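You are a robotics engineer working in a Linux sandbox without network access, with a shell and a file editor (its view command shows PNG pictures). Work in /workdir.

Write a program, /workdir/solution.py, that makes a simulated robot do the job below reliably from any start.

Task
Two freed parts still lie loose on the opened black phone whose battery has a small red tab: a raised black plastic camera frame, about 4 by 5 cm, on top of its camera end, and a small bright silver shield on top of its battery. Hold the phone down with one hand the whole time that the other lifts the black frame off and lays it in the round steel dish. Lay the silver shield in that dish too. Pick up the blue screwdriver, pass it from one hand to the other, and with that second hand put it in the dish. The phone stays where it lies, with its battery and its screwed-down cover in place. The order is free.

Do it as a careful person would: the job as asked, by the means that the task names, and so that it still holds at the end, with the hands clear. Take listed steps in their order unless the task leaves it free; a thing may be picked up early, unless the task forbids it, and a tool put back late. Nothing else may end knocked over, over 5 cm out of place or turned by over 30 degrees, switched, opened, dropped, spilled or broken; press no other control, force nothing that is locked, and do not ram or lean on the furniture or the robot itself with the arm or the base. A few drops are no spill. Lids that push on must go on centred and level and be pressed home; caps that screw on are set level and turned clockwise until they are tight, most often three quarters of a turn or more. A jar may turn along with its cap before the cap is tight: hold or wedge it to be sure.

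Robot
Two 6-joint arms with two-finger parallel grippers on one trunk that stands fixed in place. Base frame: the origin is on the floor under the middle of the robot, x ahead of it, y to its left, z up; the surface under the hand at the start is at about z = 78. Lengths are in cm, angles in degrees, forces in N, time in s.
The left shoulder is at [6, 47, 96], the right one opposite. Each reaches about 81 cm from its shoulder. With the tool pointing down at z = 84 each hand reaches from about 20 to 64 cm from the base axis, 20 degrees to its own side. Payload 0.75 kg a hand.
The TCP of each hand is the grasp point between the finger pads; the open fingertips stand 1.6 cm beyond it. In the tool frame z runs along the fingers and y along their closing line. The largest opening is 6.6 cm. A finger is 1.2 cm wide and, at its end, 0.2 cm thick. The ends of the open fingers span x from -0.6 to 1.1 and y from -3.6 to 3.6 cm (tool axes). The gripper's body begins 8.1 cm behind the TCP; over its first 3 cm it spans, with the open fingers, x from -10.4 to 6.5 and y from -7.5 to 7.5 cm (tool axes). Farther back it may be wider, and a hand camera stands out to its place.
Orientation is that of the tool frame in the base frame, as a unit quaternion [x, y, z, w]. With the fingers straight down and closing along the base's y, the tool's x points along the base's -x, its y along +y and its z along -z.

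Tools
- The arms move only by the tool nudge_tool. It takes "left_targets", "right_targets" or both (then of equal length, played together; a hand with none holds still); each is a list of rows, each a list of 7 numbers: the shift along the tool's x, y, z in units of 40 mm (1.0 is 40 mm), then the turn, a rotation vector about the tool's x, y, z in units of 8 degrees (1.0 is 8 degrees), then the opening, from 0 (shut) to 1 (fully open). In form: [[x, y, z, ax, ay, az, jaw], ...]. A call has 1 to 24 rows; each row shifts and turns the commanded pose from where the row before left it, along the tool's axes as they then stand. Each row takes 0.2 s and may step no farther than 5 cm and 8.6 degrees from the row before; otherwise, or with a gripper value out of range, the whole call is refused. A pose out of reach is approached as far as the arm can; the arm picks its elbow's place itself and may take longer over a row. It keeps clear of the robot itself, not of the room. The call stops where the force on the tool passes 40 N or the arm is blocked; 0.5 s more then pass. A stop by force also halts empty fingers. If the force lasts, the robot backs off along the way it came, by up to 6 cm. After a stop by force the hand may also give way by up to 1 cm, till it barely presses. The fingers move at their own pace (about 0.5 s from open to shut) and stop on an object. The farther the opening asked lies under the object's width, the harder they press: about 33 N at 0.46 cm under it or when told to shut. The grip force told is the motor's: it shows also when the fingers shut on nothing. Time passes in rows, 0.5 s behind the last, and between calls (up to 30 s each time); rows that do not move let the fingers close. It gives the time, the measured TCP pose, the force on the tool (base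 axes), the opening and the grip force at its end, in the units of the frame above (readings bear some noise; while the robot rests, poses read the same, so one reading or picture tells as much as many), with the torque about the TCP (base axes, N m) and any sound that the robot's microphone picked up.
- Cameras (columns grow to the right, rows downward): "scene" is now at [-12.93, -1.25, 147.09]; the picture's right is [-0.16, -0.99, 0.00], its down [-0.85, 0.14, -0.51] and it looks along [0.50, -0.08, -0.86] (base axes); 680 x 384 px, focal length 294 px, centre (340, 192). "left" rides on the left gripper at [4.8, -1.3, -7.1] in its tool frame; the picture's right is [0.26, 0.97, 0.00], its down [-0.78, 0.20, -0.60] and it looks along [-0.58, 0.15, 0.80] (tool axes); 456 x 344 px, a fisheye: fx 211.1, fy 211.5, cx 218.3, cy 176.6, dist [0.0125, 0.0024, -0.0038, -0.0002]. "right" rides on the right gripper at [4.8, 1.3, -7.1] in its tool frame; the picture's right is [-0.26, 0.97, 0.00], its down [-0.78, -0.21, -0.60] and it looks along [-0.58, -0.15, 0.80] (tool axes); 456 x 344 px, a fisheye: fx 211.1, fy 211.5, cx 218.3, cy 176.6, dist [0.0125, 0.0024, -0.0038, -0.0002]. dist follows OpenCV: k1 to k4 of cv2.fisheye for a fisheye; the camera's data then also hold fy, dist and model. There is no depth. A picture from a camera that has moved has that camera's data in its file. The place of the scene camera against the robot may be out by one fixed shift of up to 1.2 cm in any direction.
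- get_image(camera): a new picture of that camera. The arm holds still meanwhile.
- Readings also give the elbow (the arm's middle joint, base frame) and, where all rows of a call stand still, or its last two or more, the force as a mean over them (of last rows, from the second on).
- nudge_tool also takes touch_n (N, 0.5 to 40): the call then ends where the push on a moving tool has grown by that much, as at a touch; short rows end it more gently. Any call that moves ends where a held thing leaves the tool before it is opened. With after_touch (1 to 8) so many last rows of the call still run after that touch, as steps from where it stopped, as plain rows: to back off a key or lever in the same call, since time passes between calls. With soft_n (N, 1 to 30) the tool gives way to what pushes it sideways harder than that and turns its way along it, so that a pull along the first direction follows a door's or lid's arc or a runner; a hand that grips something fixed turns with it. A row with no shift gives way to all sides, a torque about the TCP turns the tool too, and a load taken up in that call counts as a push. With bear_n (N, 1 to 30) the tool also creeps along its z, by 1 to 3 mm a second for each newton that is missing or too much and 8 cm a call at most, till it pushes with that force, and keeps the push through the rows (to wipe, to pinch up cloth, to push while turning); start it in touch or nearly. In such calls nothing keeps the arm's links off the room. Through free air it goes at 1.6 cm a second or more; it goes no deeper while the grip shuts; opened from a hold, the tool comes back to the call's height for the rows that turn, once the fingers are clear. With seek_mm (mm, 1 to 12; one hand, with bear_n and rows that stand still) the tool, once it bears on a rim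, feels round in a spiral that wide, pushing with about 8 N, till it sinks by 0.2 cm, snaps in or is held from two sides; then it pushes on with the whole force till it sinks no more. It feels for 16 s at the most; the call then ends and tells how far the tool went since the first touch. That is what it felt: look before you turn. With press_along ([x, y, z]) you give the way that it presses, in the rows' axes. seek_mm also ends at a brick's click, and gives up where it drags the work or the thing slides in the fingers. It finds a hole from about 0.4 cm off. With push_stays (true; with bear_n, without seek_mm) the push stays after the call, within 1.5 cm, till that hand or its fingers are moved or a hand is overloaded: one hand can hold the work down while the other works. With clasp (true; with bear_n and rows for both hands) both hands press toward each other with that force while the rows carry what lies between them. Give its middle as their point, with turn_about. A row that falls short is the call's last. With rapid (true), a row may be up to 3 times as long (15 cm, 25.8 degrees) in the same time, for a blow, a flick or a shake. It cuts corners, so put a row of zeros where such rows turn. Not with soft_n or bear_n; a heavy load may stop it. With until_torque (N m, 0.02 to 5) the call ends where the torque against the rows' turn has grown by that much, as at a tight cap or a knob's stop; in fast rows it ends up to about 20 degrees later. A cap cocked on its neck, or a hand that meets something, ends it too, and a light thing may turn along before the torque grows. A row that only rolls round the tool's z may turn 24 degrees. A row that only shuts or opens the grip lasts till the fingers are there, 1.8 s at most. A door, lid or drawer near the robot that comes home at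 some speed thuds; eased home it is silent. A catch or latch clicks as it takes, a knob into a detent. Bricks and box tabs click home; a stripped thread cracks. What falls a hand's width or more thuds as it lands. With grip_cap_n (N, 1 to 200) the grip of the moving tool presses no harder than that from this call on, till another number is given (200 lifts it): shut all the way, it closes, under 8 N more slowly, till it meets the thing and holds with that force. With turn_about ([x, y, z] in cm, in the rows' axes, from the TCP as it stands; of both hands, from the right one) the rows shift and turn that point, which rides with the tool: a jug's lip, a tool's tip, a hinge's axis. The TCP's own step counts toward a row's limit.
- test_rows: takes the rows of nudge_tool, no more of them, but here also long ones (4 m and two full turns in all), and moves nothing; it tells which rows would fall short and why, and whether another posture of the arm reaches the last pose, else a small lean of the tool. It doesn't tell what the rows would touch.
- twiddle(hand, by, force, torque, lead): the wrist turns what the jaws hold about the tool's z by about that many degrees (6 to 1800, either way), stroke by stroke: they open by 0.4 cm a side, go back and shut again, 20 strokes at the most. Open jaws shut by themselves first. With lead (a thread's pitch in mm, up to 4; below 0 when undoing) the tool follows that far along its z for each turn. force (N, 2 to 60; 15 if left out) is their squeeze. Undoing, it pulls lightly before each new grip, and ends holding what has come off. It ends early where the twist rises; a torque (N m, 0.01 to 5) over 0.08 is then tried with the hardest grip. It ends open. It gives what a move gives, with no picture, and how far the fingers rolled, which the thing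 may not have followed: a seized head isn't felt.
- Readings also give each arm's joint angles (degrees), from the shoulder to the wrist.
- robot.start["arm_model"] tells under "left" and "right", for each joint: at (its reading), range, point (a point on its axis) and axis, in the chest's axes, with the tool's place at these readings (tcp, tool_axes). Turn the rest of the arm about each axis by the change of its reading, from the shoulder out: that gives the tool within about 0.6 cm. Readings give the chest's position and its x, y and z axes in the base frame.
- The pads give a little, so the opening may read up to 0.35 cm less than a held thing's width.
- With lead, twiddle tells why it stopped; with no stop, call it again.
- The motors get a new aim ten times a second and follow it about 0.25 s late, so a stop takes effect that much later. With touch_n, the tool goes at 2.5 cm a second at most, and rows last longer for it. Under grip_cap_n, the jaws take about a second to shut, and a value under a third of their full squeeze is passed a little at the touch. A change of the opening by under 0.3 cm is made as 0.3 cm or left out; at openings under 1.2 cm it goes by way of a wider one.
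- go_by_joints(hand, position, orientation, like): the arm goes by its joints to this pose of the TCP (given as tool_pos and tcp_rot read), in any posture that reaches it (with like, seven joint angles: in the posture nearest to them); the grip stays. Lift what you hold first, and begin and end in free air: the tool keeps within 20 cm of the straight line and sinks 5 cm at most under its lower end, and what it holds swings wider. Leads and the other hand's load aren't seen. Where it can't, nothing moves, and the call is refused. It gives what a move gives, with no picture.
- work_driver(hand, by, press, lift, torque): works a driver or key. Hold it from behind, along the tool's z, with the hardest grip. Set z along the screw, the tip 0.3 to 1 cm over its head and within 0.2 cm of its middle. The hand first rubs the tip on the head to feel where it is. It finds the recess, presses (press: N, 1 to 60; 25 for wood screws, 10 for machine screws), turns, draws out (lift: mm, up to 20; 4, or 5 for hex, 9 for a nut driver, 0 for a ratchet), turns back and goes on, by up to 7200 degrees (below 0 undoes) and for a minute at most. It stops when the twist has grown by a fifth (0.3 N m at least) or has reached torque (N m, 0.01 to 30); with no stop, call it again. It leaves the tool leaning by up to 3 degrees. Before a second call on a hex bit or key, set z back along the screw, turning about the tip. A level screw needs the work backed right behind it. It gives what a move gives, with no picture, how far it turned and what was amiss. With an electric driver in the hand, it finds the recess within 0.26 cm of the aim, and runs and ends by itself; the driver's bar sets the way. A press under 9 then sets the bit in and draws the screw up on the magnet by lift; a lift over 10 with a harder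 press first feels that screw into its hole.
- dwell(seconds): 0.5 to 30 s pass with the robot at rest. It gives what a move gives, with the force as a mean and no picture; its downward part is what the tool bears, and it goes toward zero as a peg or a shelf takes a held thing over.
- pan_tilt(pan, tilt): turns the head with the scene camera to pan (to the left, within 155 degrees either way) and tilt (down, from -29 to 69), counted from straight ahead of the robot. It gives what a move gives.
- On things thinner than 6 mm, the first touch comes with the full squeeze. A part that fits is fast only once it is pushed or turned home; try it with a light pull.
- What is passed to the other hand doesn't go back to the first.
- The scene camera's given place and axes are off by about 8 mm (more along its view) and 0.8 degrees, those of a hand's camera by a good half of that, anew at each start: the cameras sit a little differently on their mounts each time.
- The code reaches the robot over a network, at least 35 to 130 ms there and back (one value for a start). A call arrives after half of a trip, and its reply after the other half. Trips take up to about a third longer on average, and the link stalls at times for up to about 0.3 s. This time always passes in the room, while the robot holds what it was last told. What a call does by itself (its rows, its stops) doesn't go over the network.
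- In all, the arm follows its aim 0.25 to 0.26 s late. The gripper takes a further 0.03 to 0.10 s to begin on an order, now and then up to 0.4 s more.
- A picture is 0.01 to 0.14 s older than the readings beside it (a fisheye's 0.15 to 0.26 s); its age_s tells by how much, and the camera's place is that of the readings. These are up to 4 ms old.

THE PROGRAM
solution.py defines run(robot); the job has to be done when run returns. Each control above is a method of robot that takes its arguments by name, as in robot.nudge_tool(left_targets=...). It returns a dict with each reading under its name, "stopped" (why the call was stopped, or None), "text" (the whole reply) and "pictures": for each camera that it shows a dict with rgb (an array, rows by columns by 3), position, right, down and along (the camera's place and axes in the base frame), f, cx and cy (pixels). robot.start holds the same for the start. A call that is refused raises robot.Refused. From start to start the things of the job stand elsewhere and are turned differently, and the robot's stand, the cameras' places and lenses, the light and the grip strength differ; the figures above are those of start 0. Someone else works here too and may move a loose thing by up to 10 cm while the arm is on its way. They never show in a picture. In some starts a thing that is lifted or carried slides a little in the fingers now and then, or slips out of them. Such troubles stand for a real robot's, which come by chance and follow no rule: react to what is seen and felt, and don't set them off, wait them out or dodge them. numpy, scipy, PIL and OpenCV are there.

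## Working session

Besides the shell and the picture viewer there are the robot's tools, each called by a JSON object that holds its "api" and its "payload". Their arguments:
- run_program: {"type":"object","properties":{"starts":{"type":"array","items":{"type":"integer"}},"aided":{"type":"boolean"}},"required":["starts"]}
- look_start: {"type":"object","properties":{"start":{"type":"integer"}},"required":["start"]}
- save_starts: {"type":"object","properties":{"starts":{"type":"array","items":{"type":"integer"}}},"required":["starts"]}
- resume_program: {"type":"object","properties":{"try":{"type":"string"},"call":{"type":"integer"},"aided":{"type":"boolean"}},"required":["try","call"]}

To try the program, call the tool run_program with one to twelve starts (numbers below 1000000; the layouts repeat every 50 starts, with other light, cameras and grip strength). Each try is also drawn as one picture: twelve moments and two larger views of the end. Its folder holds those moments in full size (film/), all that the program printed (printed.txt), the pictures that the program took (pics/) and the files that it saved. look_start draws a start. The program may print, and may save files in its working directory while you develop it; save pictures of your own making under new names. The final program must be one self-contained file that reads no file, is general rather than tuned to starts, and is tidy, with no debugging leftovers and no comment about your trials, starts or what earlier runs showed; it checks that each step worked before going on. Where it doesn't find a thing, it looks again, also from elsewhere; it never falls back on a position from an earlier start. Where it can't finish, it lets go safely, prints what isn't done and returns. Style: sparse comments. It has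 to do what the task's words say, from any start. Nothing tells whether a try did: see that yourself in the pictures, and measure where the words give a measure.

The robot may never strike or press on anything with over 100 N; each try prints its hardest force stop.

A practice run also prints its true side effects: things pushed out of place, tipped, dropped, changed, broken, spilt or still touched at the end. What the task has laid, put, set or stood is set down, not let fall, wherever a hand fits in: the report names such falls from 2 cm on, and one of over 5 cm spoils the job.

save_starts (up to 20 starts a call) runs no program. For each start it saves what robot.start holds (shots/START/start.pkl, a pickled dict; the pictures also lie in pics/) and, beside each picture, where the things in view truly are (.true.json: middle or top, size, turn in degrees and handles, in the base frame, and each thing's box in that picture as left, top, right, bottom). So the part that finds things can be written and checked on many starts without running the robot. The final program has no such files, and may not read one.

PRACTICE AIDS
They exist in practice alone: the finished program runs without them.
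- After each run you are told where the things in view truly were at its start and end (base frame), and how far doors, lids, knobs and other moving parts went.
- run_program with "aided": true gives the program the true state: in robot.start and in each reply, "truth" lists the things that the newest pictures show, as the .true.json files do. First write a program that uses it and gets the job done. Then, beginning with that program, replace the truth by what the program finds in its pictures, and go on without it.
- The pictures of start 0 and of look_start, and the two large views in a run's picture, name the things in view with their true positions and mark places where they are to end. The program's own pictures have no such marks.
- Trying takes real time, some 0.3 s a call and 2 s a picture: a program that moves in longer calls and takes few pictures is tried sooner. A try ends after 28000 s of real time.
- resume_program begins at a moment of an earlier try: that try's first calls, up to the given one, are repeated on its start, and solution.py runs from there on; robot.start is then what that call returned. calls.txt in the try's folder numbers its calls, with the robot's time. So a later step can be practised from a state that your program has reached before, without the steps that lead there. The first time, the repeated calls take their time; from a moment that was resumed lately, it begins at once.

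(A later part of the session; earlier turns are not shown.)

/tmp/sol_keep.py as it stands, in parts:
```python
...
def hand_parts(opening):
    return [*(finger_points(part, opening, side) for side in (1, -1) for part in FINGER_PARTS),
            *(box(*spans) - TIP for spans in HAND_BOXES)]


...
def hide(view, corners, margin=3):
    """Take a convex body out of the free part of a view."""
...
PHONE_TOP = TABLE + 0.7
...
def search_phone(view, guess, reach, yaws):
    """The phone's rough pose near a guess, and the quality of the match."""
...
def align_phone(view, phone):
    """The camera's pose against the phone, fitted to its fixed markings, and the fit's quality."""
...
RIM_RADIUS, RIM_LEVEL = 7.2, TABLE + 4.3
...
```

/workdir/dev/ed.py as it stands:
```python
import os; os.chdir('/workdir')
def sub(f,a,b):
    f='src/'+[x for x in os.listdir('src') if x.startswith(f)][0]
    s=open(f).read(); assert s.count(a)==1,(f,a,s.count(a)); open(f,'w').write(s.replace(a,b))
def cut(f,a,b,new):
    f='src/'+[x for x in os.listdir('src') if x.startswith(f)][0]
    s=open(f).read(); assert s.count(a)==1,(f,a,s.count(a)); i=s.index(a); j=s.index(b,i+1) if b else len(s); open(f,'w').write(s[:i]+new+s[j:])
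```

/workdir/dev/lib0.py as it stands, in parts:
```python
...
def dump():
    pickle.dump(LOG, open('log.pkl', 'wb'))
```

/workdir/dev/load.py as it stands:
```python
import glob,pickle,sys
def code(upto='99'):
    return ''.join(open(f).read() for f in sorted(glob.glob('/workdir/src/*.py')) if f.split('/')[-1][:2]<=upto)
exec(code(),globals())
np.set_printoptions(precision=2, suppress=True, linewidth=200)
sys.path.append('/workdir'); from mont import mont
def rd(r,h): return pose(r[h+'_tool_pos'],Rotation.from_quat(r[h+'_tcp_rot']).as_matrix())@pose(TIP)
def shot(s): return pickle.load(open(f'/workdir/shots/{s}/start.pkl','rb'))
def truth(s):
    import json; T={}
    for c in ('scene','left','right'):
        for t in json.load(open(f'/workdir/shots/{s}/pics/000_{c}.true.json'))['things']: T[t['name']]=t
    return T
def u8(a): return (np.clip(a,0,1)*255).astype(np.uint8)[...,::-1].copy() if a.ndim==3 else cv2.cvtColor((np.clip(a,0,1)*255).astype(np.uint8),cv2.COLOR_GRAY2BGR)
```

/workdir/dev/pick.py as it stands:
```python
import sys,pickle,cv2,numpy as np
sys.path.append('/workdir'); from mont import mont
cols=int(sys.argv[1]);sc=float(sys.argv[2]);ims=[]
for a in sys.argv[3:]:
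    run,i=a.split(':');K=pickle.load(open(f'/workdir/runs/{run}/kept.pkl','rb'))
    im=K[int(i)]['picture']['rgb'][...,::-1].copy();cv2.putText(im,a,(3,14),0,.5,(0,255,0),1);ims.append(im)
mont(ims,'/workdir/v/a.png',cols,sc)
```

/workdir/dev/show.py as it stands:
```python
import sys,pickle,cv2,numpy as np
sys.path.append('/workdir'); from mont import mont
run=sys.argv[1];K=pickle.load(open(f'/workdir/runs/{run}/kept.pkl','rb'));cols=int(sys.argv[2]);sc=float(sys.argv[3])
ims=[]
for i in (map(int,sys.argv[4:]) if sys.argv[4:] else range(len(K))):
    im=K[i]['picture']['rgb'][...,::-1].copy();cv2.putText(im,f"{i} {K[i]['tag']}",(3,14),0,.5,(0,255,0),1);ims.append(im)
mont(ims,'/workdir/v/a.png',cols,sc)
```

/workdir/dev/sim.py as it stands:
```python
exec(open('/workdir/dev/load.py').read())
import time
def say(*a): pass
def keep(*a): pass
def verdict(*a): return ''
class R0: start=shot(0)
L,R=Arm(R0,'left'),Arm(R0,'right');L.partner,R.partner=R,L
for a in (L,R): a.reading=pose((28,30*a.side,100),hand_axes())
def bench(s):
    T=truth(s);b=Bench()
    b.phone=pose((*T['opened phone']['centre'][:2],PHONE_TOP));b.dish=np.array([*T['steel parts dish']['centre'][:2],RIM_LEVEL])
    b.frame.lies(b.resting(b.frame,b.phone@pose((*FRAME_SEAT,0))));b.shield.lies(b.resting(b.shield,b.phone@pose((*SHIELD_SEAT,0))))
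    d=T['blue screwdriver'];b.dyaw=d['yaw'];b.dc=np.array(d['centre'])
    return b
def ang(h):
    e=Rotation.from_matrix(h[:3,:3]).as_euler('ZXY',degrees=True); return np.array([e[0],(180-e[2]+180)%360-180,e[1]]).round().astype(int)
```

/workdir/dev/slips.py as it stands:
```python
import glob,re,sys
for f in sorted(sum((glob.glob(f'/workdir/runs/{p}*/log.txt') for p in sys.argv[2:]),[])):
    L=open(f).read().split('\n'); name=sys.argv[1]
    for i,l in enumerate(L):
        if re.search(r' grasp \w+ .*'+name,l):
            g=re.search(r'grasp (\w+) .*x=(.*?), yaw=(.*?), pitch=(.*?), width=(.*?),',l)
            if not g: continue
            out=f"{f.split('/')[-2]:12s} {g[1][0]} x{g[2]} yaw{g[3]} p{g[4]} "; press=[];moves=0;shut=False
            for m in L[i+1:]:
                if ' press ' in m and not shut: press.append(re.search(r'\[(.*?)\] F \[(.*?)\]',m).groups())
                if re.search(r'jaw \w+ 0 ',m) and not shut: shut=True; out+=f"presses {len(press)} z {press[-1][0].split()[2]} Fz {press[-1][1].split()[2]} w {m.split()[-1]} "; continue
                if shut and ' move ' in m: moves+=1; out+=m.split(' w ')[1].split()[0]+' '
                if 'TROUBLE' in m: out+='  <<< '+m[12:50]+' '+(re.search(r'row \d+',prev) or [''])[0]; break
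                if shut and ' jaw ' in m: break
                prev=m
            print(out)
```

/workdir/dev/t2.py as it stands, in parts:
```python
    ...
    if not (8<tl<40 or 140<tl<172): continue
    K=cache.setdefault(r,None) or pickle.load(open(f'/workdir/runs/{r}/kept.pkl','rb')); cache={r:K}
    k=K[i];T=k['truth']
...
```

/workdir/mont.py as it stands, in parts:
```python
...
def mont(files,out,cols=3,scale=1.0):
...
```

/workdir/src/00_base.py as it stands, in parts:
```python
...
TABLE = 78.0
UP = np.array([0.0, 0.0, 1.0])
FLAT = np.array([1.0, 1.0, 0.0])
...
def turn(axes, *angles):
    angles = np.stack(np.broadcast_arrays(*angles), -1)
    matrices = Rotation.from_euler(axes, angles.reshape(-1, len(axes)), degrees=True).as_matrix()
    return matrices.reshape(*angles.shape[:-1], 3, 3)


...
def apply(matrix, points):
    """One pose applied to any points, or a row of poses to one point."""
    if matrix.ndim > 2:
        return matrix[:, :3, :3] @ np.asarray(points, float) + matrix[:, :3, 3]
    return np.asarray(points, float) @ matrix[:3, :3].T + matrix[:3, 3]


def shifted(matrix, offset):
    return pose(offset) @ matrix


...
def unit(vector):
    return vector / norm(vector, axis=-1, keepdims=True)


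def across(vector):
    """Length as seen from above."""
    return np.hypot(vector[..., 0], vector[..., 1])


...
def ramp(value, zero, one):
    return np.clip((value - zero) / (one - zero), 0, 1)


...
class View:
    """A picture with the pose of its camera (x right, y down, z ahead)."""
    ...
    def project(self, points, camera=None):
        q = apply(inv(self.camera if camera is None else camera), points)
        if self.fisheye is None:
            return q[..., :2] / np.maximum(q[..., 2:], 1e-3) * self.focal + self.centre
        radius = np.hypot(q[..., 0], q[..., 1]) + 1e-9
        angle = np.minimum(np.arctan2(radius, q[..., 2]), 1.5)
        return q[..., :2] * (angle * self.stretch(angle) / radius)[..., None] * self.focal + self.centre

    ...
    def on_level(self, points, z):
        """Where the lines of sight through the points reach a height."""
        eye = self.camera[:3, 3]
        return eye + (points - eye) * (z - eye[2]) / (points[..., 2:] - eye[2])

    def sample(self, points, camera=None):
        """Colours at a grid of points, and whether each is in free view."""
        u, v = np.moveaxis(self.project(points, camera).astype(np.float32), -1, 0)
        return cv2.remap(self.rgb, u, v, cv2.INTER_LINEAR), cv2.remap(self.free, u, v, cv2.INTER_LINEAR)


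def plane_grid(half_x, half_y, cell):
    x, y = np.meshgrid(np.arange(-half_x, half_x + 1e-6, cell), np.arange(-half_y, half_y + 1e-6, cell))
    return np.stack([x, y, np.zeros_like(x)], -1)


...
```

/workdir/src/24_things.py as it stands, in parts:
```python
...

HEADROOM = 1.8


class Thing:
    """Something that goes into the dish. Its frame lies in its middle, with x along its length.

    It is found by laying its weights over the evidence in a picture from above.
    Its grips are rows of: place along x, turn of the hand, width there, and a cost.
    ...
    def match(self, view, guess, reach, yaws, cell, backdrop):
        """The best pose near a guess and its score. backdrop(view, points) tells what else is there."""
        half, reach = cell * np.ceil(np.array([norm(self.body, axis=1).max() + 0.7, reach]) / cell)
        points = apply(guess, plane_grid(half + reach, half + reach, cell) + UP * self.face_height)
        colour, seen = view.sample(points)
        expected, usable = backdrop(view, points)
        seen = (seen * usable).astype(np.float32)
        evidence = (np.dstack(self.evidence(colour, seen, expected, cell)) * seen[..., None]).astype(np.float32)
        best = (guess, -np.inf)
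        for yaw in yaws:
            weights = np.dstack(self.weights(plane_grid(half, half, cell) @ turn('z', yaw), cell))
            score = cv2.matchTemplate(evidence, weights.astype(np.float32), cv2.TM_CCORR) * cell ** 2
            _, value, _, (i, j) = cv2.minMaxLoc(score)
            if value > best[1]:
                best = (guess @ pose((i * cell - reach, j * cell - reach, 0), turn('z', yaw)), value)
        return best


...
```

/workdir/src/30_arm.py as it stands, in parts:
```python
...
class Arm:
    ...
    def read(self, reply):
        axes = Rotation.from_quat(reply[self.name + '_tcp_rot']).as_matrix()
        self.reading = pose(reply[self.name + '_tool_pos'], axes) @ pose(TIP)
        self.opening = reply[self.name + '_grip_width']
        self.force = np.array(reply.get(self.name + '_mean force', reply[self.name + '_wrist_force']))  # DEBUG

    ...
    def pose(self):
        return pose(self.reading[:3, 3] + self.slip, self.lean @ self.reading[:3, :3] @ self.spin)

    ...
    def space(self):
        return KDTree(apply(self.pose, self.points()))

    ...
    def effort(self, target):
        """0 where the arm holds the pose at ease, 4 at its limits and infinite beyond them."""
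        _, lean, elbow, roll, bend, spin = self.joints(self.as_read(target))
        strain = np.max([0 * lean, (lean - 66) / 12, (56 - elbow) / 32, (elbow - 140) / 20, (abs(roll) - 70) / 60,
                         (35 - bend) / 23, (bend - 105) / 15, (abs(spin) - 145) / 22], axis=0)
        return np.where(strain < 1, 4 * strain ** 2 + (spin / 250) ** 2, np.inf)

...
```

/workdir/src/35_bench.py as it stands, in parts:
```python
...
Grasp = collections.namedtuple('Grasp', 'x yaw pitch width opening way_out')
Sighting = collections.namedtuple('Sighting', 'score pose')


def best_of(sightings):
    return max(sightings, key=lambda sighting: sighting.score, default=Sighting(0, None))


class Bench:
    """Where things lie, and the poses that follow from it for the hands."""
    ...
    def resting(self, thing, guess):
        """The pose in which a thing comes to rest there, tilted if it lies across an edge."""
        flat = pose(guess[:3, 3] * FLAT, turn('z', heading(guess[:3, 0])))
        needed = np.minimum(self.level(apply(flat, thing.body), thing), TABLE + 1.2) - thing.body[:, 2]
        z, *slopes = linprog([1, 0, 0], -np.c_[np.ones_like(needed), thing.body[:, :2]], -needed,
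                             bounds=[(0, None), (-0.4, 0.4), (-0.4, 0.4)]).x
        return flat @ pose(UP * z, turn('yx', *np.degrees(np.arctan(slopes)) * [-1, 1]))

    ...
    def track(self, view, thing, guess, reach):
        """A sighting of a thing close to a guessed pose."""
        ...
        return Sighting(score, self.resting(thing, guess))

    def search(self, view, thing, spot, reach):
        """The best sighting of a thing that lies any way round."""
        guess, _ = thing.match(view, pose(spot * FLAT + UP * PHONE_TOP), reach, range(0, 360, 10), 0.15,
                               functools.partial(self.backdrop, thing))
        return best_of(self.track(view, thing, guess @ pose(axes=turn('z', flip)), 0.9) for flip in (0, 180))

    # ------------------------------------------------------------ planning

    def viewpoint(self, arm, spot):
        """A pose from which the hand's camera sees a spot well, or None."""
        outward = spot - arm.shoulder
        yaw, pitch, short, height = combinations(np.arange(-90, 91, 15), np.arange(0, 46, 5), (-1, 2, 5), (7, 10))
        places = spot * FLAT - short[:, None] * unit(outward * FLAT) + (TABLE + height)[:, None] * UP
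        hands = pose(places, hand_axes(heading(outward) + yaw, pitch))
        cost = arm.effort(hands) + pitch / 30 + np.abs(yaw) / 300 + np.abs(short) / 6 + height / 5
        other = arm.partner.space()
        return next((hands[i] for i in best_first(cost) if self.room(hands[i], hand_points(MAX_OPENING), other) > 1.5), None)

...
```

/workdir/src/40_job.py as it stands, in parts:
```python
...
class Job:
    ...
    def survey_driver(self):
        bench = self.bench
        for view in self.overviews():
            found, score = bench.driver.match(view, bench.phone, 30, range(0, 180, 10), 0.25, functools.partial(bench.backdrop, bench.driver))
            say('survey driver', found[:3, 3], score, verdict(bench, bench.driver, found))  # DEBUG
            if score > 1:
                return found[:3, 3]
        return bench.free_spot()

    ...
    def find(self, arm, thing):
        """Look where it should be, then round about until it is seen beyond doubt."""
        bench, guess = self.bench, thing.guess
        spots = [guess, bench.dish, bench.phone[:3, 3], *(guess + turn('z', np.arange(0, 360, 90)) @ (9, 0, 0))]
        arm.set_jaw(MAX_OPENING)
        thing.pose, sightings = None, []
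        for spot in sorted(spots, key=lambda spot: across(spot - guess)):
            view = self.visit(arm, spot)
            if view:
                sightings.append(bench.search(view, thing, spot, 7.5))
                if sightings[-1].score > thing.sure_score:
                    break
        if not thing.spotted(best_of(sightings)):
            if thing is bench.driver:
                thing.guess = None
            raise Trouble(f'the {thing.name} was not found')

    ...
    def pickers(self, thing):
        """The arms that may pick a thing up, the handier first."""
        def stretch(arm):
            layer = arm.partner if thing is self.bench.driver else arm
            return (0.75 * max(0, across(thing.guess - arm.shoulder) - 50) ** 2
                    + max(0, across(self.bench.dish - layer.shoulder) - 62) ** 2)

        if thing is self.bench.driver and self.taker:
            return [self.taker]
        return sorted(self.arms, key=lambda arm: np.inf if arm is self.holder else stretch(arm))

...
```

```bash
cd /workdir && cat > dev/t3.py <<'E'
exec(open('/workdir/dev/load.py').read())
import time
def say(*a): pass
def verdict(*a): return ''
if len(sys.argv)>1: exec(open(sys.argv[1]).read())
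cases=pickle.load(open('/workdir/dev/tilted_cases.pkl','rb'))
rng=np.random.default_rng(0);R=[];t0=time.time()
for c in cases:
    v=View.__new__(View);v.__dict__=c['view']
    b=Bench();b.phone=c['phone'];b.dish=c['dish']
    T=b.frame if 'frame' in c['name'] else b.shield
    cen=np.array(c['t']['centre']);T.guess=cen
    s=b.search(v,T,cen+[*rng.uniform(-2,2,2),0],4)
    e=s.pose[:3,3]-cen
    s2=b.track(v,T,shifted(s.pose,[*rng.uniform(-.3,.3,2),0]),1.2)
    e2=s2.pose[:3,3]-cen
    R.append((s.score,across(e),s2.score,across(e2),T.least_score))
    if len(sys.argv)>2: print(c['run'],c['i'],'%.2f'%s.score,e,'%.2f'%s2.score,e2,s.pose[2,:2],c['t']['tilt'], 'elev %.0f'%np.degrees(np.arcsin(unit(v.camera[:3,3]-cen)[2])))
R=np.array(R);print('found',np.mean((R[:,0]>R[:,4])&(R[:,1]<1)),'tracked',np.mean((R[:,2]>R[:,4])&(R[:,3]<1)),'median',np.median(R,0),'time',(time.time()-t0)/len(R))
E
export OMP_NUM_THREADS=1; echo > dev/null.py; python3 dev/t3.py dev/null.py v
```

```text
031_start25 18 3.78 [ 0.03 -0.02  0.02] 3.63 [ 0.01 -0.03  0.02] [-0.25  0.  ] 15 elev 86
031_start25 19 3.02 [ 0.07 -0.    0.02] 3.04 [ 0.09 -0.02  0.02] [-0.25  0.  ] 15 elev 65
047_start0 25 7.16 [-0.05  0.02 -0.13] 7.22 [-0.05  0.   -0.13] [0.   0.25] 18 elev 78
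047_start0 30 9.37 [ 0.11  0.11 -0.05] 9.37 [ 0.12  0.11 -0.05] [0.   0.19] 10 elev 76
047_start30 9 5.72 [ 0.07  0.03 -0.12] 5.73 [ 0.05  0.02 -0.12] [-0.04  0.25] 15 elev 70
047_start30 14 6.67 [ 0.1  -0.03 -0.14] 6.58 [ 0.09 -0.05 -0.14] [-0.05  0.22] 15 elev 71
048_start50 73 2.27 [ 0.   -0.03  0.  ] 2.24 [-0.07 -0.04  0.  ] [0.19 0.  ] 167 elev 59
048_start50 76 0.25 [ 1.26  4.97 -0.35] 0.28 [ 1.22  5.21 -0.35] [0. 0.] 167 elev 48
048_start50 78 3.09 [-0.23 -0.01 -0.  ] 2.96 [-0.2   0.02  0.  ] [0.19 0.  ] 167 elev 47
048_start50 79 2.14 [-0.1  -0.05 -0.  ] 2.06 [-0.06 -0.06  0.  ] [0.19 0.  ] 167 elev 64
048_start50 84 1.78 [ 0.03 -0.09  0.  ] 0.96 [ 0.33 -0.2  -0.35] [0.19 0.  ] 167 elev 49
048_start50 86 3.21 [-0.16 -0.04  0.  ] 3.10 [-0.2  -0.01  0.  ] [0.19 0.  ] 167 elev 49
048_start50 87 3.05 [-0.17 -0.01  0.  ] 2.97 [-0.16  0.02  0.  ] [0.19 0.  ] 167 elev 42
048_start50 88 2.12 [-0.35 -0.   -0.  ] 2.15 [-0.34 -0.    0.  ] [0.   0.36] 167 elev 36
048_start50 89 0.80 [ 0.67  3.52 -0.35] 0.81 [ 0.7   3.58 -0.35] [0. 0.] 167 elev 29
048_start56 165 3.93 [-0.01 -0.03 -0.05] 3.90 [ 0.04 -0.03 -0.05] [-0.11  0.22] 165 elev 59
048_start56 166 2.02 [ 0.04 -0.01 -0.05] 2.02 [ 0.03 -0.01 -0.05] [-0.11  0.22] 165 elev 59
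048_start56 238 3.25 [ 0.05  0.05 -0.05] 2.58 [ 0.06  0.08 -0.1 ] [-0.11  0.22] 165 elev 44
051_start85 21 2.86 [-0.28 -0.16  0.15] 3.69 [-0.06 -0.03  0.01] [0.36 0.  ] 17 elev 49
051_start85 25 0.34 [-0.68 -0.32  0.15] 2.62 [0.02 0.04 0.01] [0. 0.] 17 elev 47
051_start85 26 3.22 [-0.02  0.01  0.01] 3.22 [-0.08 -0.09  0.01] [ 0.22 -0.15] 17 elev 51
051_start85 30 0.52 [ 1.11 -1.83 -0.55] 0.52 [ 1.19 -1.82 -0.55] [0. 0.] 17 elev 41
051_start85 33 3.31 [-0.02  0.01  0.01] 3.21 [-0.01 -0.05  0.01] [ 0.22 -0.15] 17 elev 51
051_start85 37 0.84 [-0.02 -0.82 -0.08] 0.89 [-0.18 -1.02 -0.08] [0.25 0.  ] 17 elev 41
051_start85 40 3.30 [-0.08 -0.02  0.01] 3.36 [-0.07 -0.02  0.01] [-0.22  0.15] 17 elev 51
051_start85 44 0.48 [ 0.38 -0.91 -0.08] 0.55 [ 1.04 -0.6  -0.55] [-0.05 -0.37] 17 elev 41
051_start85 47 3.28 [-0.08 -0.05  0.01] 3.25 [-0.07 -0.09  0.01] [-0.22  0.15] 17 elev 51
051_start85 51 0.99 [ 0.74 -0.61 -0.55] 0.99 [ 0.7  -0.61 -0.55] [0. 0.] 17 elev 42
051_start85 54 3.23 [-0.03 -0.1   0.01] 2.67 [-0.28 -0.16  0.15] [ 0.22 -0.15] 17 elev 50
051_start85 55 -2.90 [ 5.41 -0.56  0.56] 0.00 [ 7.38 -0.19 -0.35] [ 0.05 -0.37] 17 elev 40
051_start85 57 3.33 [-0.07 -0.04  0.01] 3.28 [-0.04  0.02  0.01] [-0.22  0.15] 17 elev 51
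051_start85 60 0.22 [-1.82 -3.04 -0.55] 0.22 [-1.76 -3.09 -0.55] [0. 0.] 17 elev 51
051_start85 61 0.58 [-0.39 -1.24 -0.08] 0.65 [ 0.62 -0.74 -0.2 ] [0.25 0.  ] 17 elev 42
051_start85 65 3.05 [-0.44 -0.24  0.15] 3.10 [-0.37 -0.17  0.15] [0.36 0.  ] 17 elev 42
051_start85 79 3.33 [-0.08 -0.05  0.01] 3.38 [-0.07 -0.04  0.01] [-0.22  0.15] 17 elev 51
051_start85 83 0.40 [ 1.   -0.64 -0.55] 0.69 [ 0.85 -0.66 -0.55] [0. 0.] 17 elev 41
051_start85 86 2.94 [-0.05 -0.11  0.01] 2.44 [ 0.04 -0.04  0.01] [ 0.22 -0.15] 17 elev 48
051_start85 87 0.00 [ 5.14  7.27 -0.55] 0.00 [ 4.66  6.06 -0.55] [0. 0.] 17 elev 41
051_start85 88 0.56 [-0.4   0.74  0.15] 0.50 [-0.4   0.72  0.15] [0. 0.] 17 elev 37
051_start85 89 0.77 [-0.48  0.8   0.15] 0.77 [-0.49  0.8   0.15] [0. 0.] 17 elev 30
051_start85 90 3.45 [-0.06  0.07  0.01] 3.46 [-0.07  0.11  0.01] [-0.22  0.15] 16 elev 51
051_start85 92 -5.30 [ 4.47 -0.41 -0.55] -3.65 [ 5.08  0.64 -0.55] [0. 0.] 16 elev 41
051_start85 93 0.35 [ 1.89  4.65 -0.55] 0.36 [ 1.94  4.69 -0.55] [0. 0.] 16 elev 37
051_start85 94 0.67 [-0.62  0.79  0.15] 0.30 [-0.22  1.11 -0.05] [0. 0.] 15 elev 30
found 0.5681818181818182 tracked 0.5681818181818182 median [2.56 0.17 2.51 0.18 2.1 ] time 0.1621246879751032
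```

```bash
cd /workdir && cat > dev/tA.py <<'E'
def track(self, view, thing, guess, reach):
    backdrop = functools.partial(self.backdrop, thing)
    sightings = []
    for reach, yaws in ((reach, range(-12, 13, 4)), (0.6, range(-4, 5, 2)), (0.4, range(-2, 3))):
        level = self.resting(thing, guess)[2, 3]
        guess = self.resting(thing, pose(view.on_level(guess[:3, 3], level), guess[:3, :3]))
        guess, score = thing.match(view, guess, reach, yaws, 0.07, backdrop)
        sightings.append(Sighting(score, guess))
    score, guess = best_of(sightings)
    return Sighting(score, self.resting(thing, guess))
Bench.track=track
E
cat > dev/tB.py <<'E'
def track(self, view, thing, guess, reach):
    backdrop = functools.partial(self.backdrop, thing)
    level = self.resting(thing, guess)[2, 3]
    guess = self.resting(thing, pose(view.on_level(guess[:3, 3], level), guess[:3, :3]))
    guess, _ = thing.match(view, guess, reach, range(-12, 13, 4), 0.07, backdrop)
    level = self.resting(thing, guess)[2, 3]
    guess = pose(view.on_level(guess[:3, 3], level), guess[:3, :3])
    lies = [self.resting(thing, shifted(guess, d)) for d in ((0,0,0),(.3,0,0),(-.3,0,0),(0,.3,0),(0,-.3,0))]
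    lies = {tuple(l[2].round(2)): l for l in lies}.values()
    guess, score = max((thing.match(view, pose(view.on_level(guess[:3,3], l[2,3]), l[:3,:3]), 0.4, range(-3, 4), 0.07, backdrop) for l in lies), key=lambda r: r[1])
    return Sighting(score, self.resting(thing, guess))
Bench.track=track
E
export OMP_NUM_THREADS=1; python3 dev/t3.py dev/tA.py;python3 dev/t3.py dev/tB.py; rm -f v/a.png; python3 dev/show.py 051_start85 3 0.9 30 37 55 60 92 93
```

```text
found 0.5681818181818182 tracked 0.5681818181818182 median [2.98 0.16 2.81 0.17 2.1 ] time 0.21208465099334717
found 0.5681818181818182 tracked 0.5454545454545454 median [2.63 0.16 2.61 0.17 2.1 ] time 0.24921371720053934
```

View /workdir/v/a.png

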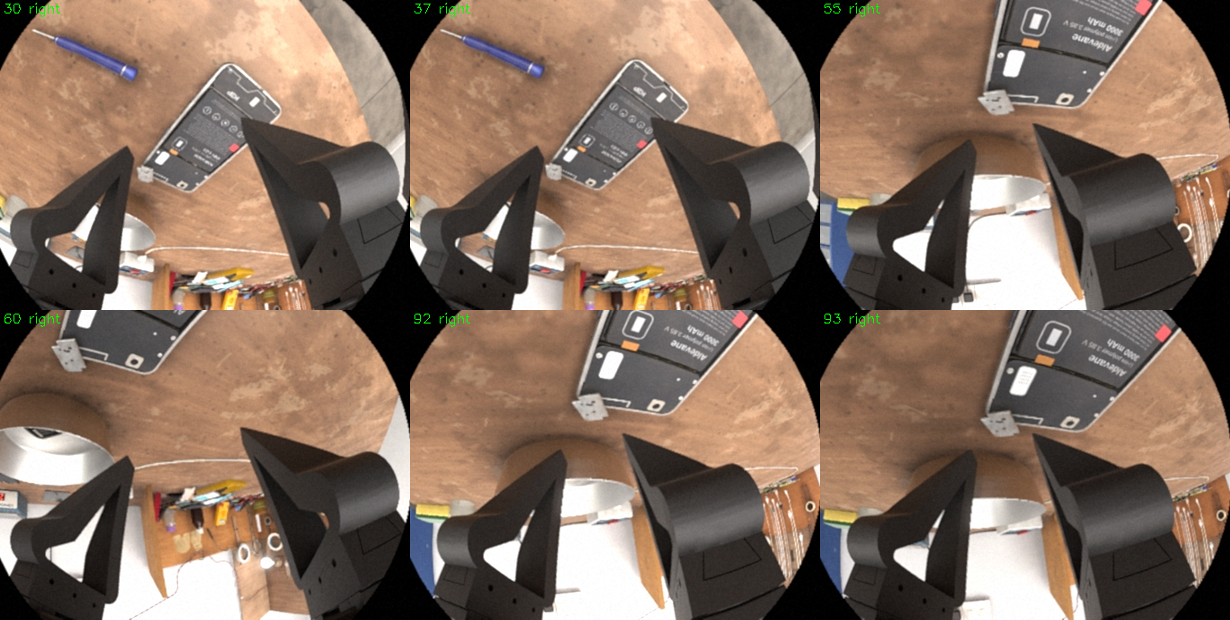

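```bash
cd /workdir && python3 - <<'E'
exec(open('/workdir/dev/ed.py').read())
sub('35',"""        cost = arm.effort(hands) + pitch / 30 + np.abs(yaw) / 300 + np.abs(short) / 6 + height / 5
""","""        eye = arm.mount[:3, 3]
        sight = apply(inv(hands), spot * FLAT + UP * TABLE) - eye
        x, y, _ = (eye - sight * eye[2] / sight[:, 2:]).T
        behind_finger = ramp(x, 2.5, 1) * ramp(np.abs(y), 0.5, 2)
        cost = arm.effort(hands) + 2 * behind_finger + pitch / 30 + np.abs(yaw) / 300 + np.abs(short) / 6 + height / 5
""")
sub('40',"""        spots = [guess, bench.dish, bench.phone[:3, 3], *(guess + turn('z', np.arange(0, 360, 90)) @ (9, 0, 0))]
""","""        ring = guess + turn('z', np.arange(0, 360, 90) + 40 * thing.tried[arm]) @ (9, 0, 0)
        spots = [guess, bench.dish, bench.phone[:3, 3], *ring]
""")
sub('40',"bench.search(view, thing, spot, 7.5)","bench.search(view, thing, spot, 9)")
sub('40',"""            if thing is bench.driver:
                thing.guess = None
""","""            thing.tried[arm] += 1
            if thing is bench.driver:
                thing.guess = None
""")
sub('40',"""key=lambda arm: np.inf if arm is self.holder else stretch(arm))""","""key=lambda arm: (thing.tried[arm] // 2, arm is self.holder, stretch(arm)))""")
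E
cat > dev/t4.py <<'E'
exec(open('/workdir/dev/sim.py').read())
b=bench(35)
for arm in (L,R):
  for spot in ((48.9,-3,78.5),(40,0,78.5),(35,10,78.5),(45,15,78.5),(60,-3,82),(60,8,82),(30,-15,78.5),(52,-10,78.5),(65,8,82)):
    spot=np.array(spot,float)
    h=b.viewpoint(arm,spot)
    if h is None: print(arm.name,spot,None); continue
    v=View(R0.start['pictures'][arm.name],h@arm.mount)
    s=spot*FLAT+UP*TABLE
    print(arm.name,spot,ang(h),(h[:3,3]-s).round(1),'px',v.project(s).round(),'elev %.0f'%np.degrees(np.arcsin(unit(v.camera[:3,3]-s)[2])),'e %.1f'%arm.effort(h))
E
export OMP_NUM_THREADS=1; python3 dev/t4.py
```

```text
left [48.9 -3.  78.5] [-49  30   0] [-1.3  1.5  7. ] px [225.  76.] elev 51 e 0.0
left [40.   0.  78.5] [-69  10   0] [-1.2  1.6  7. ] px [223. 107.] elev 62 e 0.0
left [35.  10.  78.5] [-52   0   0] [ 0.6 -0.8  7. ] px [222.  86.] elev 78 e 0.0
left [45.  15.  78.5] [-39   0   0] [ 0.8 -0.6  7. ] px [222.  86.] elev 78 e 0.0
left [60. -3. 82.] [-43  40   0] [-3.7  3.4  7. ] px [221.  85.] elev 38 e 0.2
left [60.  8. 82.] [-36  30   0] [-1.6  1.2  7. ] px [225.  76.] elev 51 e 0.1
left [ 30.  -15.   78.5] [-69  30   0] [-0.7  1.9  7. ] px [225.  76.] elev 51 e 0.1
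left [ 52.  -10.   78.5] [-51  40   0] [-3.1  3.9  7. ] px [221.  85.] elev 38 e 0.1
left [65.  8. 82.] [-33  40   0] [-1.7  1.1  7. ] px [230.  61.] elev 45 e 0.3
right [48.9 -3.  78.5] [46 25  0] [0.7 0.7 7. ] px [190.  57.] elev 62 e 0.0
right [40.   0.  78.5] [54 15  0] [0.6 0.8 7. ] px [196.  71.] elev 68 e 0.1
right [35.  10.  78.5] [63 25  0] [-0.9 -1.8  7. ] px [203.  90.] elev 53 e 0.0
right [45.  15.  78.5] [58 40  0] [-2.7 -4.2  7. ] px [206.  92.] elev 37 e 0.1
right [60. -3. 82.] [24 40  0] [-1.6 -1.3  7. ] px [202.  65.] elev 44 e 0.2
right [60.  8. 82.] [46 45  0] [-3.5 -3.6  7. ] px [204.  83.] elev 35 e 1.2
right [ 30.  -15.   78.5] [53  0  0] [0.6 0.8 7. ] px [204.  93.] elev 76 e 0.0
right [ 52.  -10.   78.5] [39 20  0] [0.8 0.6 7. ] px [193.  64.] elev 65 e 0.0
right [65.  8. 82.] None
```

```bash
cd /workdir && python3 - <<'E'
exec(open('/workdir/dev/ed.py').read())
cut('35',"        eye = arm.mount[:3, 3]\n","        other = arm.partner.space()\n        return next(","""        cost = arm.effort(hands) + pitch / 30 + np.abs(yaw) / 300 + np.abs(short) / 6 + height / 5
""")
sub('35',"""Sighting = collections.namedtuple('Sighting', 'score pose')


def best_of(sightings):
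    return max(sightings, key=lambda sighting: sighting.score, default=Sighting(0, None))
""","")
sub('24',"""HEADROOM = 1.8
""","""HEADROOM = 1.8
Sighting = collections.namedtuple('Sighting', 'score pose')


def best_of(sightings):
    return max(sightings, key=lambda sighting: sighting.score, default=Sighting(0, None))
""")
sub('24','"""The best pose near a guess and its score. backdrop','"""The best sighting near a guessed pose. backdrop')
sub('24',"""        best = (guess, -np.inf)
        for yaw in yaws:
            weights""","""        sightings = []
        for yaw in yaws:
            weights""")
sub('24',"""            if value > best[1]:
                best = (guess @ pose((i * cell - reach, j * cell - reach, 0), turn('z', yaw)), value)
        return best
""","""            sightings.append(Sighting(value, guess @ pose((i * cell - reach, j * cell - reach, 0), turn('z', yaw))))
        return best_of(sightings)
""")
sub('35',"guess, score = thing.match(view, guess, reach, yaws, 0.07, backdrop)","score, guess = thing.match(view, guess, reach, yaws, 0.07, backdrop)")
cut('35',"    def search(self, view, thing, spot, reach):","    # ------------------------------------------------------------ planning",'''    def search(self, view, thing, spot):
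        """The best sighting of a thing that lies any way round within 9 cm of a spot."""
        backdrop = functools.partial(self.backdrop, thing)
        tiles = pose(spot * FLAT + UP * PHONE_TOP + plane_grid(6, 6, 6).reshape(-1, 3))
        rough = [thing.match(view, tile, 3, range(0, 360, 10), 0.15, backdrop) for tile in tiles]
        rough.sort(key=lambda sighting: -sighting.score)
        return best_of(self.track(view, thing, guess @ pose(axes=turn('z', flip)), 0.9)
                       for _, guess in rough[:3] for flip in (0, 180))

''')
sub('40',"bench.search(view, thing, spot, 9)","bench.search(view, thing, spot)")
sub('40',"found, score = bench.driver.match(","score, found = bench.driver.match(")
E
grep -n "\.match(" src/*.py; sed -i 's/s=b.search(v,T,cen+\[\*rng.uniform(-2,2,2),0\],4)/s=b.search(v,T,cen+[*rng.uniform(-7,7,2),0])/' dev/t3.py; export OMP_NUM_THREADS=1; python3 dev/t3.py dev/null.py; cat > dev/tO.py <<'E'
def search(self, view, thing, spot):
    _, guess = thing.match(view, pose(spot * FLAT + UP * PHONE_TOP), 7.5, range(0, 360, 10), 0.15, functools.partial(self.backdrop, thing))
    return best_of(self.track(view, thing, guess @ pose(axes=turn('z', flip)), 0.9) for flip in (0, 180))
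Bench.search=search
E
python3 dev/t3.py dev/tO.py; cat dev/scores.py
```

```text
src/35_bench.py:76:            score, guess = thing.match(view, guess, reach, yaws, 0.07, backdrop)
src/35_bench.py:87:        rough = [thing.match(view, tile, 3, range(0, 360, 10), 0.15, backdrop) for tile in tiles]
src/40_job.py:66:            score, found = bench.driver.match(view, bench.phone, 30, range(0, 180, 10), 0.25, functools.partial(bench.backdrop, bench.driver))
found 0.5 tracked 0.45454545454545453 median [2.08 0.27 2.02 0.36 2.1 ] time 0.6460379687222567
found 0.36363636363636365 tracked 0.3409090909090909 median [1.63 1.02 1.58 0.89 2.1 ] time 0.21847538514570755
import glob,re,numpy as np,sys
rows=[]
for f in sorted(glob.glob('/workdir/runs/0[2-9]*/log.txt')):
    if int(f.split('/')[3][:3])<int(sys.argv[1]): continue
    dish=None
    for l in open(f):
        m=re.search(r'dish \[(.*?)\]',l)
        if m: dish=np.array(m.group(1).split(),float)
        m=re.search(r'survey \[.*?\] \S+ \S+ \[(.*?)\]',l)
        if m: dish=np.array(m.group(1).split(),float)
        m=re.search(r'track (\w+ \w+) \[(.*?)\] (\S+) up \[(.*?)\] score (\S+) ERR \[(.*?)\]',l)
        if m:
            p,e=[np.array(m.group(i).split(),float) for i in (2,6)]
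            rows.append((m.group(1),np.hypot(*(p-dish)[:2])<5.7,np.hypot(*e[:2])<1.6,float(m.group(5)),np.hypot(*(p-dish)[:2]),f.split('/')[3],l.split()[0]))
for n in ('silver shield','black frame','blue screwdriver'):
    for d in (0,1):
        for ok in (1,0):
            s=sorted([r for r in rows if r[0]==n and r[1]==d and r[2]==ok],key=lambda r:r[3]*(1 if ok else -1))
            u=[]
            for r in s:
                if r[5:] not in [x[5:] for x in u]: u.append(r)
            print(n,'dish' if d else 'out','true' if ok else 'false',len(u),[(r[3],round(r[4],1),r[5],r[6]) for r in u[:6]], np.median([r[3] for r in u]) if u else '')
```

```bash
cd /workdir && python3 - <<'E'
import pickle,glob,numpy as np
for f in sorted(glob.glob('/workdir/runs/0[2-5]*/kept.pkl')):
    try: K=pickle.load(open(f,'rb'))
    except Exception: continue
    idx=[]
    for i,k in enumerate(K):
        T=k.get('truth') or {}
        for n in ('shield can','camera frame'):
            t=T.get(n)
            if t and 'tilt' in t and 45<t['tilt']<135 and t['centre'][2]<80.3 and k['tag']!='scene' and k['opening']>5: idx.append((i,n,t['centre'],t['yaw'],t['tilt'],T['opened phone']['centre'][:2],T['steel parts dish']['centre'][:2]))
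    if idx: print(f.split('/')[-2],len(idx),idx[0],idx[-1][0], K[-1]['truth']['shield can']['centre'],K[-1]['truth']['shield can']['tilt'])
E
python3 dev/slips.py silver 02 03 04 05 | tail -3
```

```text
047_start9 28 (18, 'shield can', [35.0, 4.5, 79.6], -88.0, 90, [36.1, 4.9], [55.9, 2.1]) 45 [35.0, 4.5, 79.6] 90
048_start50 12 (90, 'shield can', [44.9, 6.6, 78.9], -164.0, 90, [36.2, 10.0], [58.7, -5.6]) 218 [44.9, 6.6, 78.9] 90
048_start77 2 (127, 'shield can', [47.6, 9.0, 78.9], 140.0, 90, [36.2, 5.1], [55.9, -3.4]) 132 [47.6, 9.0, 78.9] 90
051_start85  r x0.7 yaw180 p30   <<< the silver shield is no longer where i 
051_start85  r x0.7 yaw180 p30 presses 2 z -0.05 Fz 10.3 w 1.73   <<< the silver shield slipped out of the r row 4
051_start85  r x0.7 yaw180 p30 presses 2 z -0.04 Fz 9.7 w 1.77 1.75 1.75 1.77 1.77 1.77 
```

```bash
cd /workdir && rm -f v/a.png && python3 dev/pick.py 3 0.9 047_start9:18 047_start9:19 047_start9:21 048_start50:90 048_start50:91 048_start77:127; cat runs/047_start9/printed.txt | head -5; grep -n -B12 -m1 "slipped" runs/047_start9/log.txt | cut -c1-220
```

```text
167-115 EXP cycle silver shield 15 0
168-116 move left to [33.42  3.91 83.5 ] off [ 0.08 -0.03 -0.09] 0.4 F [-7.48 14.62  2.01] w 1.74 effort 0.07
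169-117 move left to [35.85  5.66 82.5 ] off [ 0.06  0.19 -0.14] 0.3 F [ 1.96 -2.38  4.02] w 1.74 effort 0.15
170-117 EXP cycle silver shield 15 1
171-118 move left to [33.42  3.91 83.5 ] off [-0.02  0.   -0.08] 0.1 F [-1.44  2.24 -8.65] w 1.74 effort 0.07
172-119 move left to [35.85  5.66 82.5 ] off [-0.03 -0.07  0.07] 0.2 F [ 2.41 -3.31  4.13] w 1.74 effort 0.15
173-119 EXP cycle silver shield 15 2
174-120 move left to [33.42  3.91 83.5 ] off [-0.04  0.03 -0.  ] 0.4 F [-1.2   1.3  -8.34] w 1.74 effort 0.07
175-121 move left to [35.85  5.66 82.5 ] off [-0.02  0.16 -0.01] 0.2 F [ 2.34 -2.72  4.52] w 1.74 effort 0.15
176-121 EXP cycle silver shield 15 3
177-122 move left to [33.42  3.91 83.5 ] off [-0.06  0.   -0.02] 0.2 F [-1.38  2.1  -8.59] w 1.74 effort 0.07
178-123    [call 123] nudge_tool stopped in row 7 (left hand): the held thing left the tool; the commanded pose is now the measured one
179:123 EXP LOST silver shield 15 the silver shield slipped out of the left hand
```

View /workdir/v/a.png

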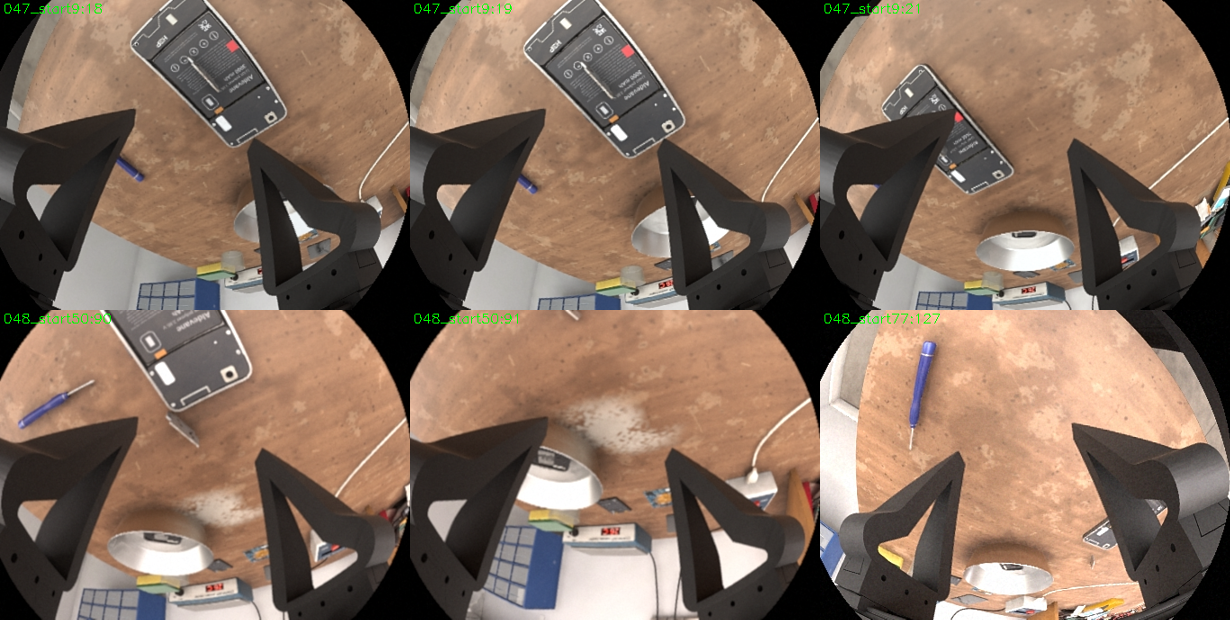

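```bash
cd /workdir && for r in 028 029 031 040 041 042 043 044 045 046 047 048 049 051; do echo $r $(ls -d runs/${r}_* | wc -l) $(cat runs/${r}_*/log.txt 2>/dev/null | grep -c -E "(TROUBLE|LOST.*) the silver shield slipped") $(cat runs/${r}_*/log.txt 2>/dev/null| grep -c -E "(TROUBLE|LOST.*) the black frame slipped"); done; cat dev/r1.py
```

```text
028 6 4 2
029 12 8 3
031 12 12 0
040 3 0 0
041 4 6 0
042 6 0 0
043 12 3 2
044 2 0 1
045 3 2 0
046 2 0 0
047 6 11 8
048 6 50 2
049 6 7 1
051 12 7 0
import numpy as np
from scipy.spatial.transform import Rotation
STEP=0.4
def run(robot):
    R=Rotation.from_quat(robot.start['right_tcp_rot']).as_matrix()
    def go(v,step):
        n=int(np.ceil(np.linalg.norm(v)/step)); rows=[[*(R.T@v/n/4),0,0,0,0]]*n
        for i in range(0,n,24):
            r=robot.nudge_tool(right_targets=rows[i:i+24])
            print(step,r['time'],r['right_tool_pos'],r['right_grip_width'],r['stopped'])
            if r['stopped']: return True
    print(robot.start['time'],robot.start['right_tool_pos'])
    robot.dwell(seconds=10); print(robot.dwell(seconds=1)['right_grip_width'])
    for step in (STEP,2.5):
        for v in ([10,-12,0],[-10,12,0]):
            if go(np.array(v,float),step): return
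```

```bash
cd /workdir && cat > dev/t5.py <<'E'
exec(open('/workdir/dev/load.py').read())
def say(*a): pass
cases=[]
for r,rng_ in (('047_start9',range(18,46)),('048_start50',range(90,220)),('048_start77',range(120,135))):
  K=pickle.load(open(f'/workdir/runs/{r}/kept.pkl','rb'))
  for i in rng_:
    if i>=len(K): break
    k=K[i];T=k['truth']
    if k['tag']=='scene' or k['opening']<6 or T['shield can']['tilt']!=90: continue
    v=View(k['picture'],k['camera'])
    for part in hand_parts(k['opening'])[:4]: hide(v,apply(k['pose'],part))
    ph=pose((*T['opened phone']['centre'][:2],PHONE_TOP),turn('z',T['opened phone']['yaw']+90))
    g,_=search_phone(v,ph,4,range(-12,13,4))
    cam,q=align_phone(v,g)
    if q>0.8: v.camera=ph@cam
    c=T['shield can']['centre']
    u=v.project(np.array(c))
    vis=(0<u[0]<455 and 0<u[1]<343) and v.free[int(u[1]),int(u[0])]>0.5
    cases.append(dict(run=r,name='shield can',i=i,view=v.__dict__,phone=ph,dish=np.array([*T['steel parts dish']['centre'][:2],RIM_LEVEL]),t=T['shield can'],vis=vis,q=q,aim=k['pose'][:3,3]))
pickle.dump(cases,open('/workdir/dev/edge_cases.pkl','wb'))
ims=[]
for c in cases:
    if c['vis']:
        v=View.__new__(View);v.__dict__=c['view']
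        col,_=v.sample(np.array(c['t']['centre'])+UP*.9+plane_grid(3.5,3.5,.05))
        im=u8(col);cv2.putText(im,f"{c['run'][-3:]} {c['i']} {c['q']:.1f}",(2,12),0,.4,(0,255,0),1);ims.append(im)
print(len(cases),len(ims));mont(ims[:32],'/workdir/v/a.png',8,1)
E
export OMP_NUM_THREADS=1; rm -f v/a.png; python3 dev/t5.py
```

```text
42 17
```

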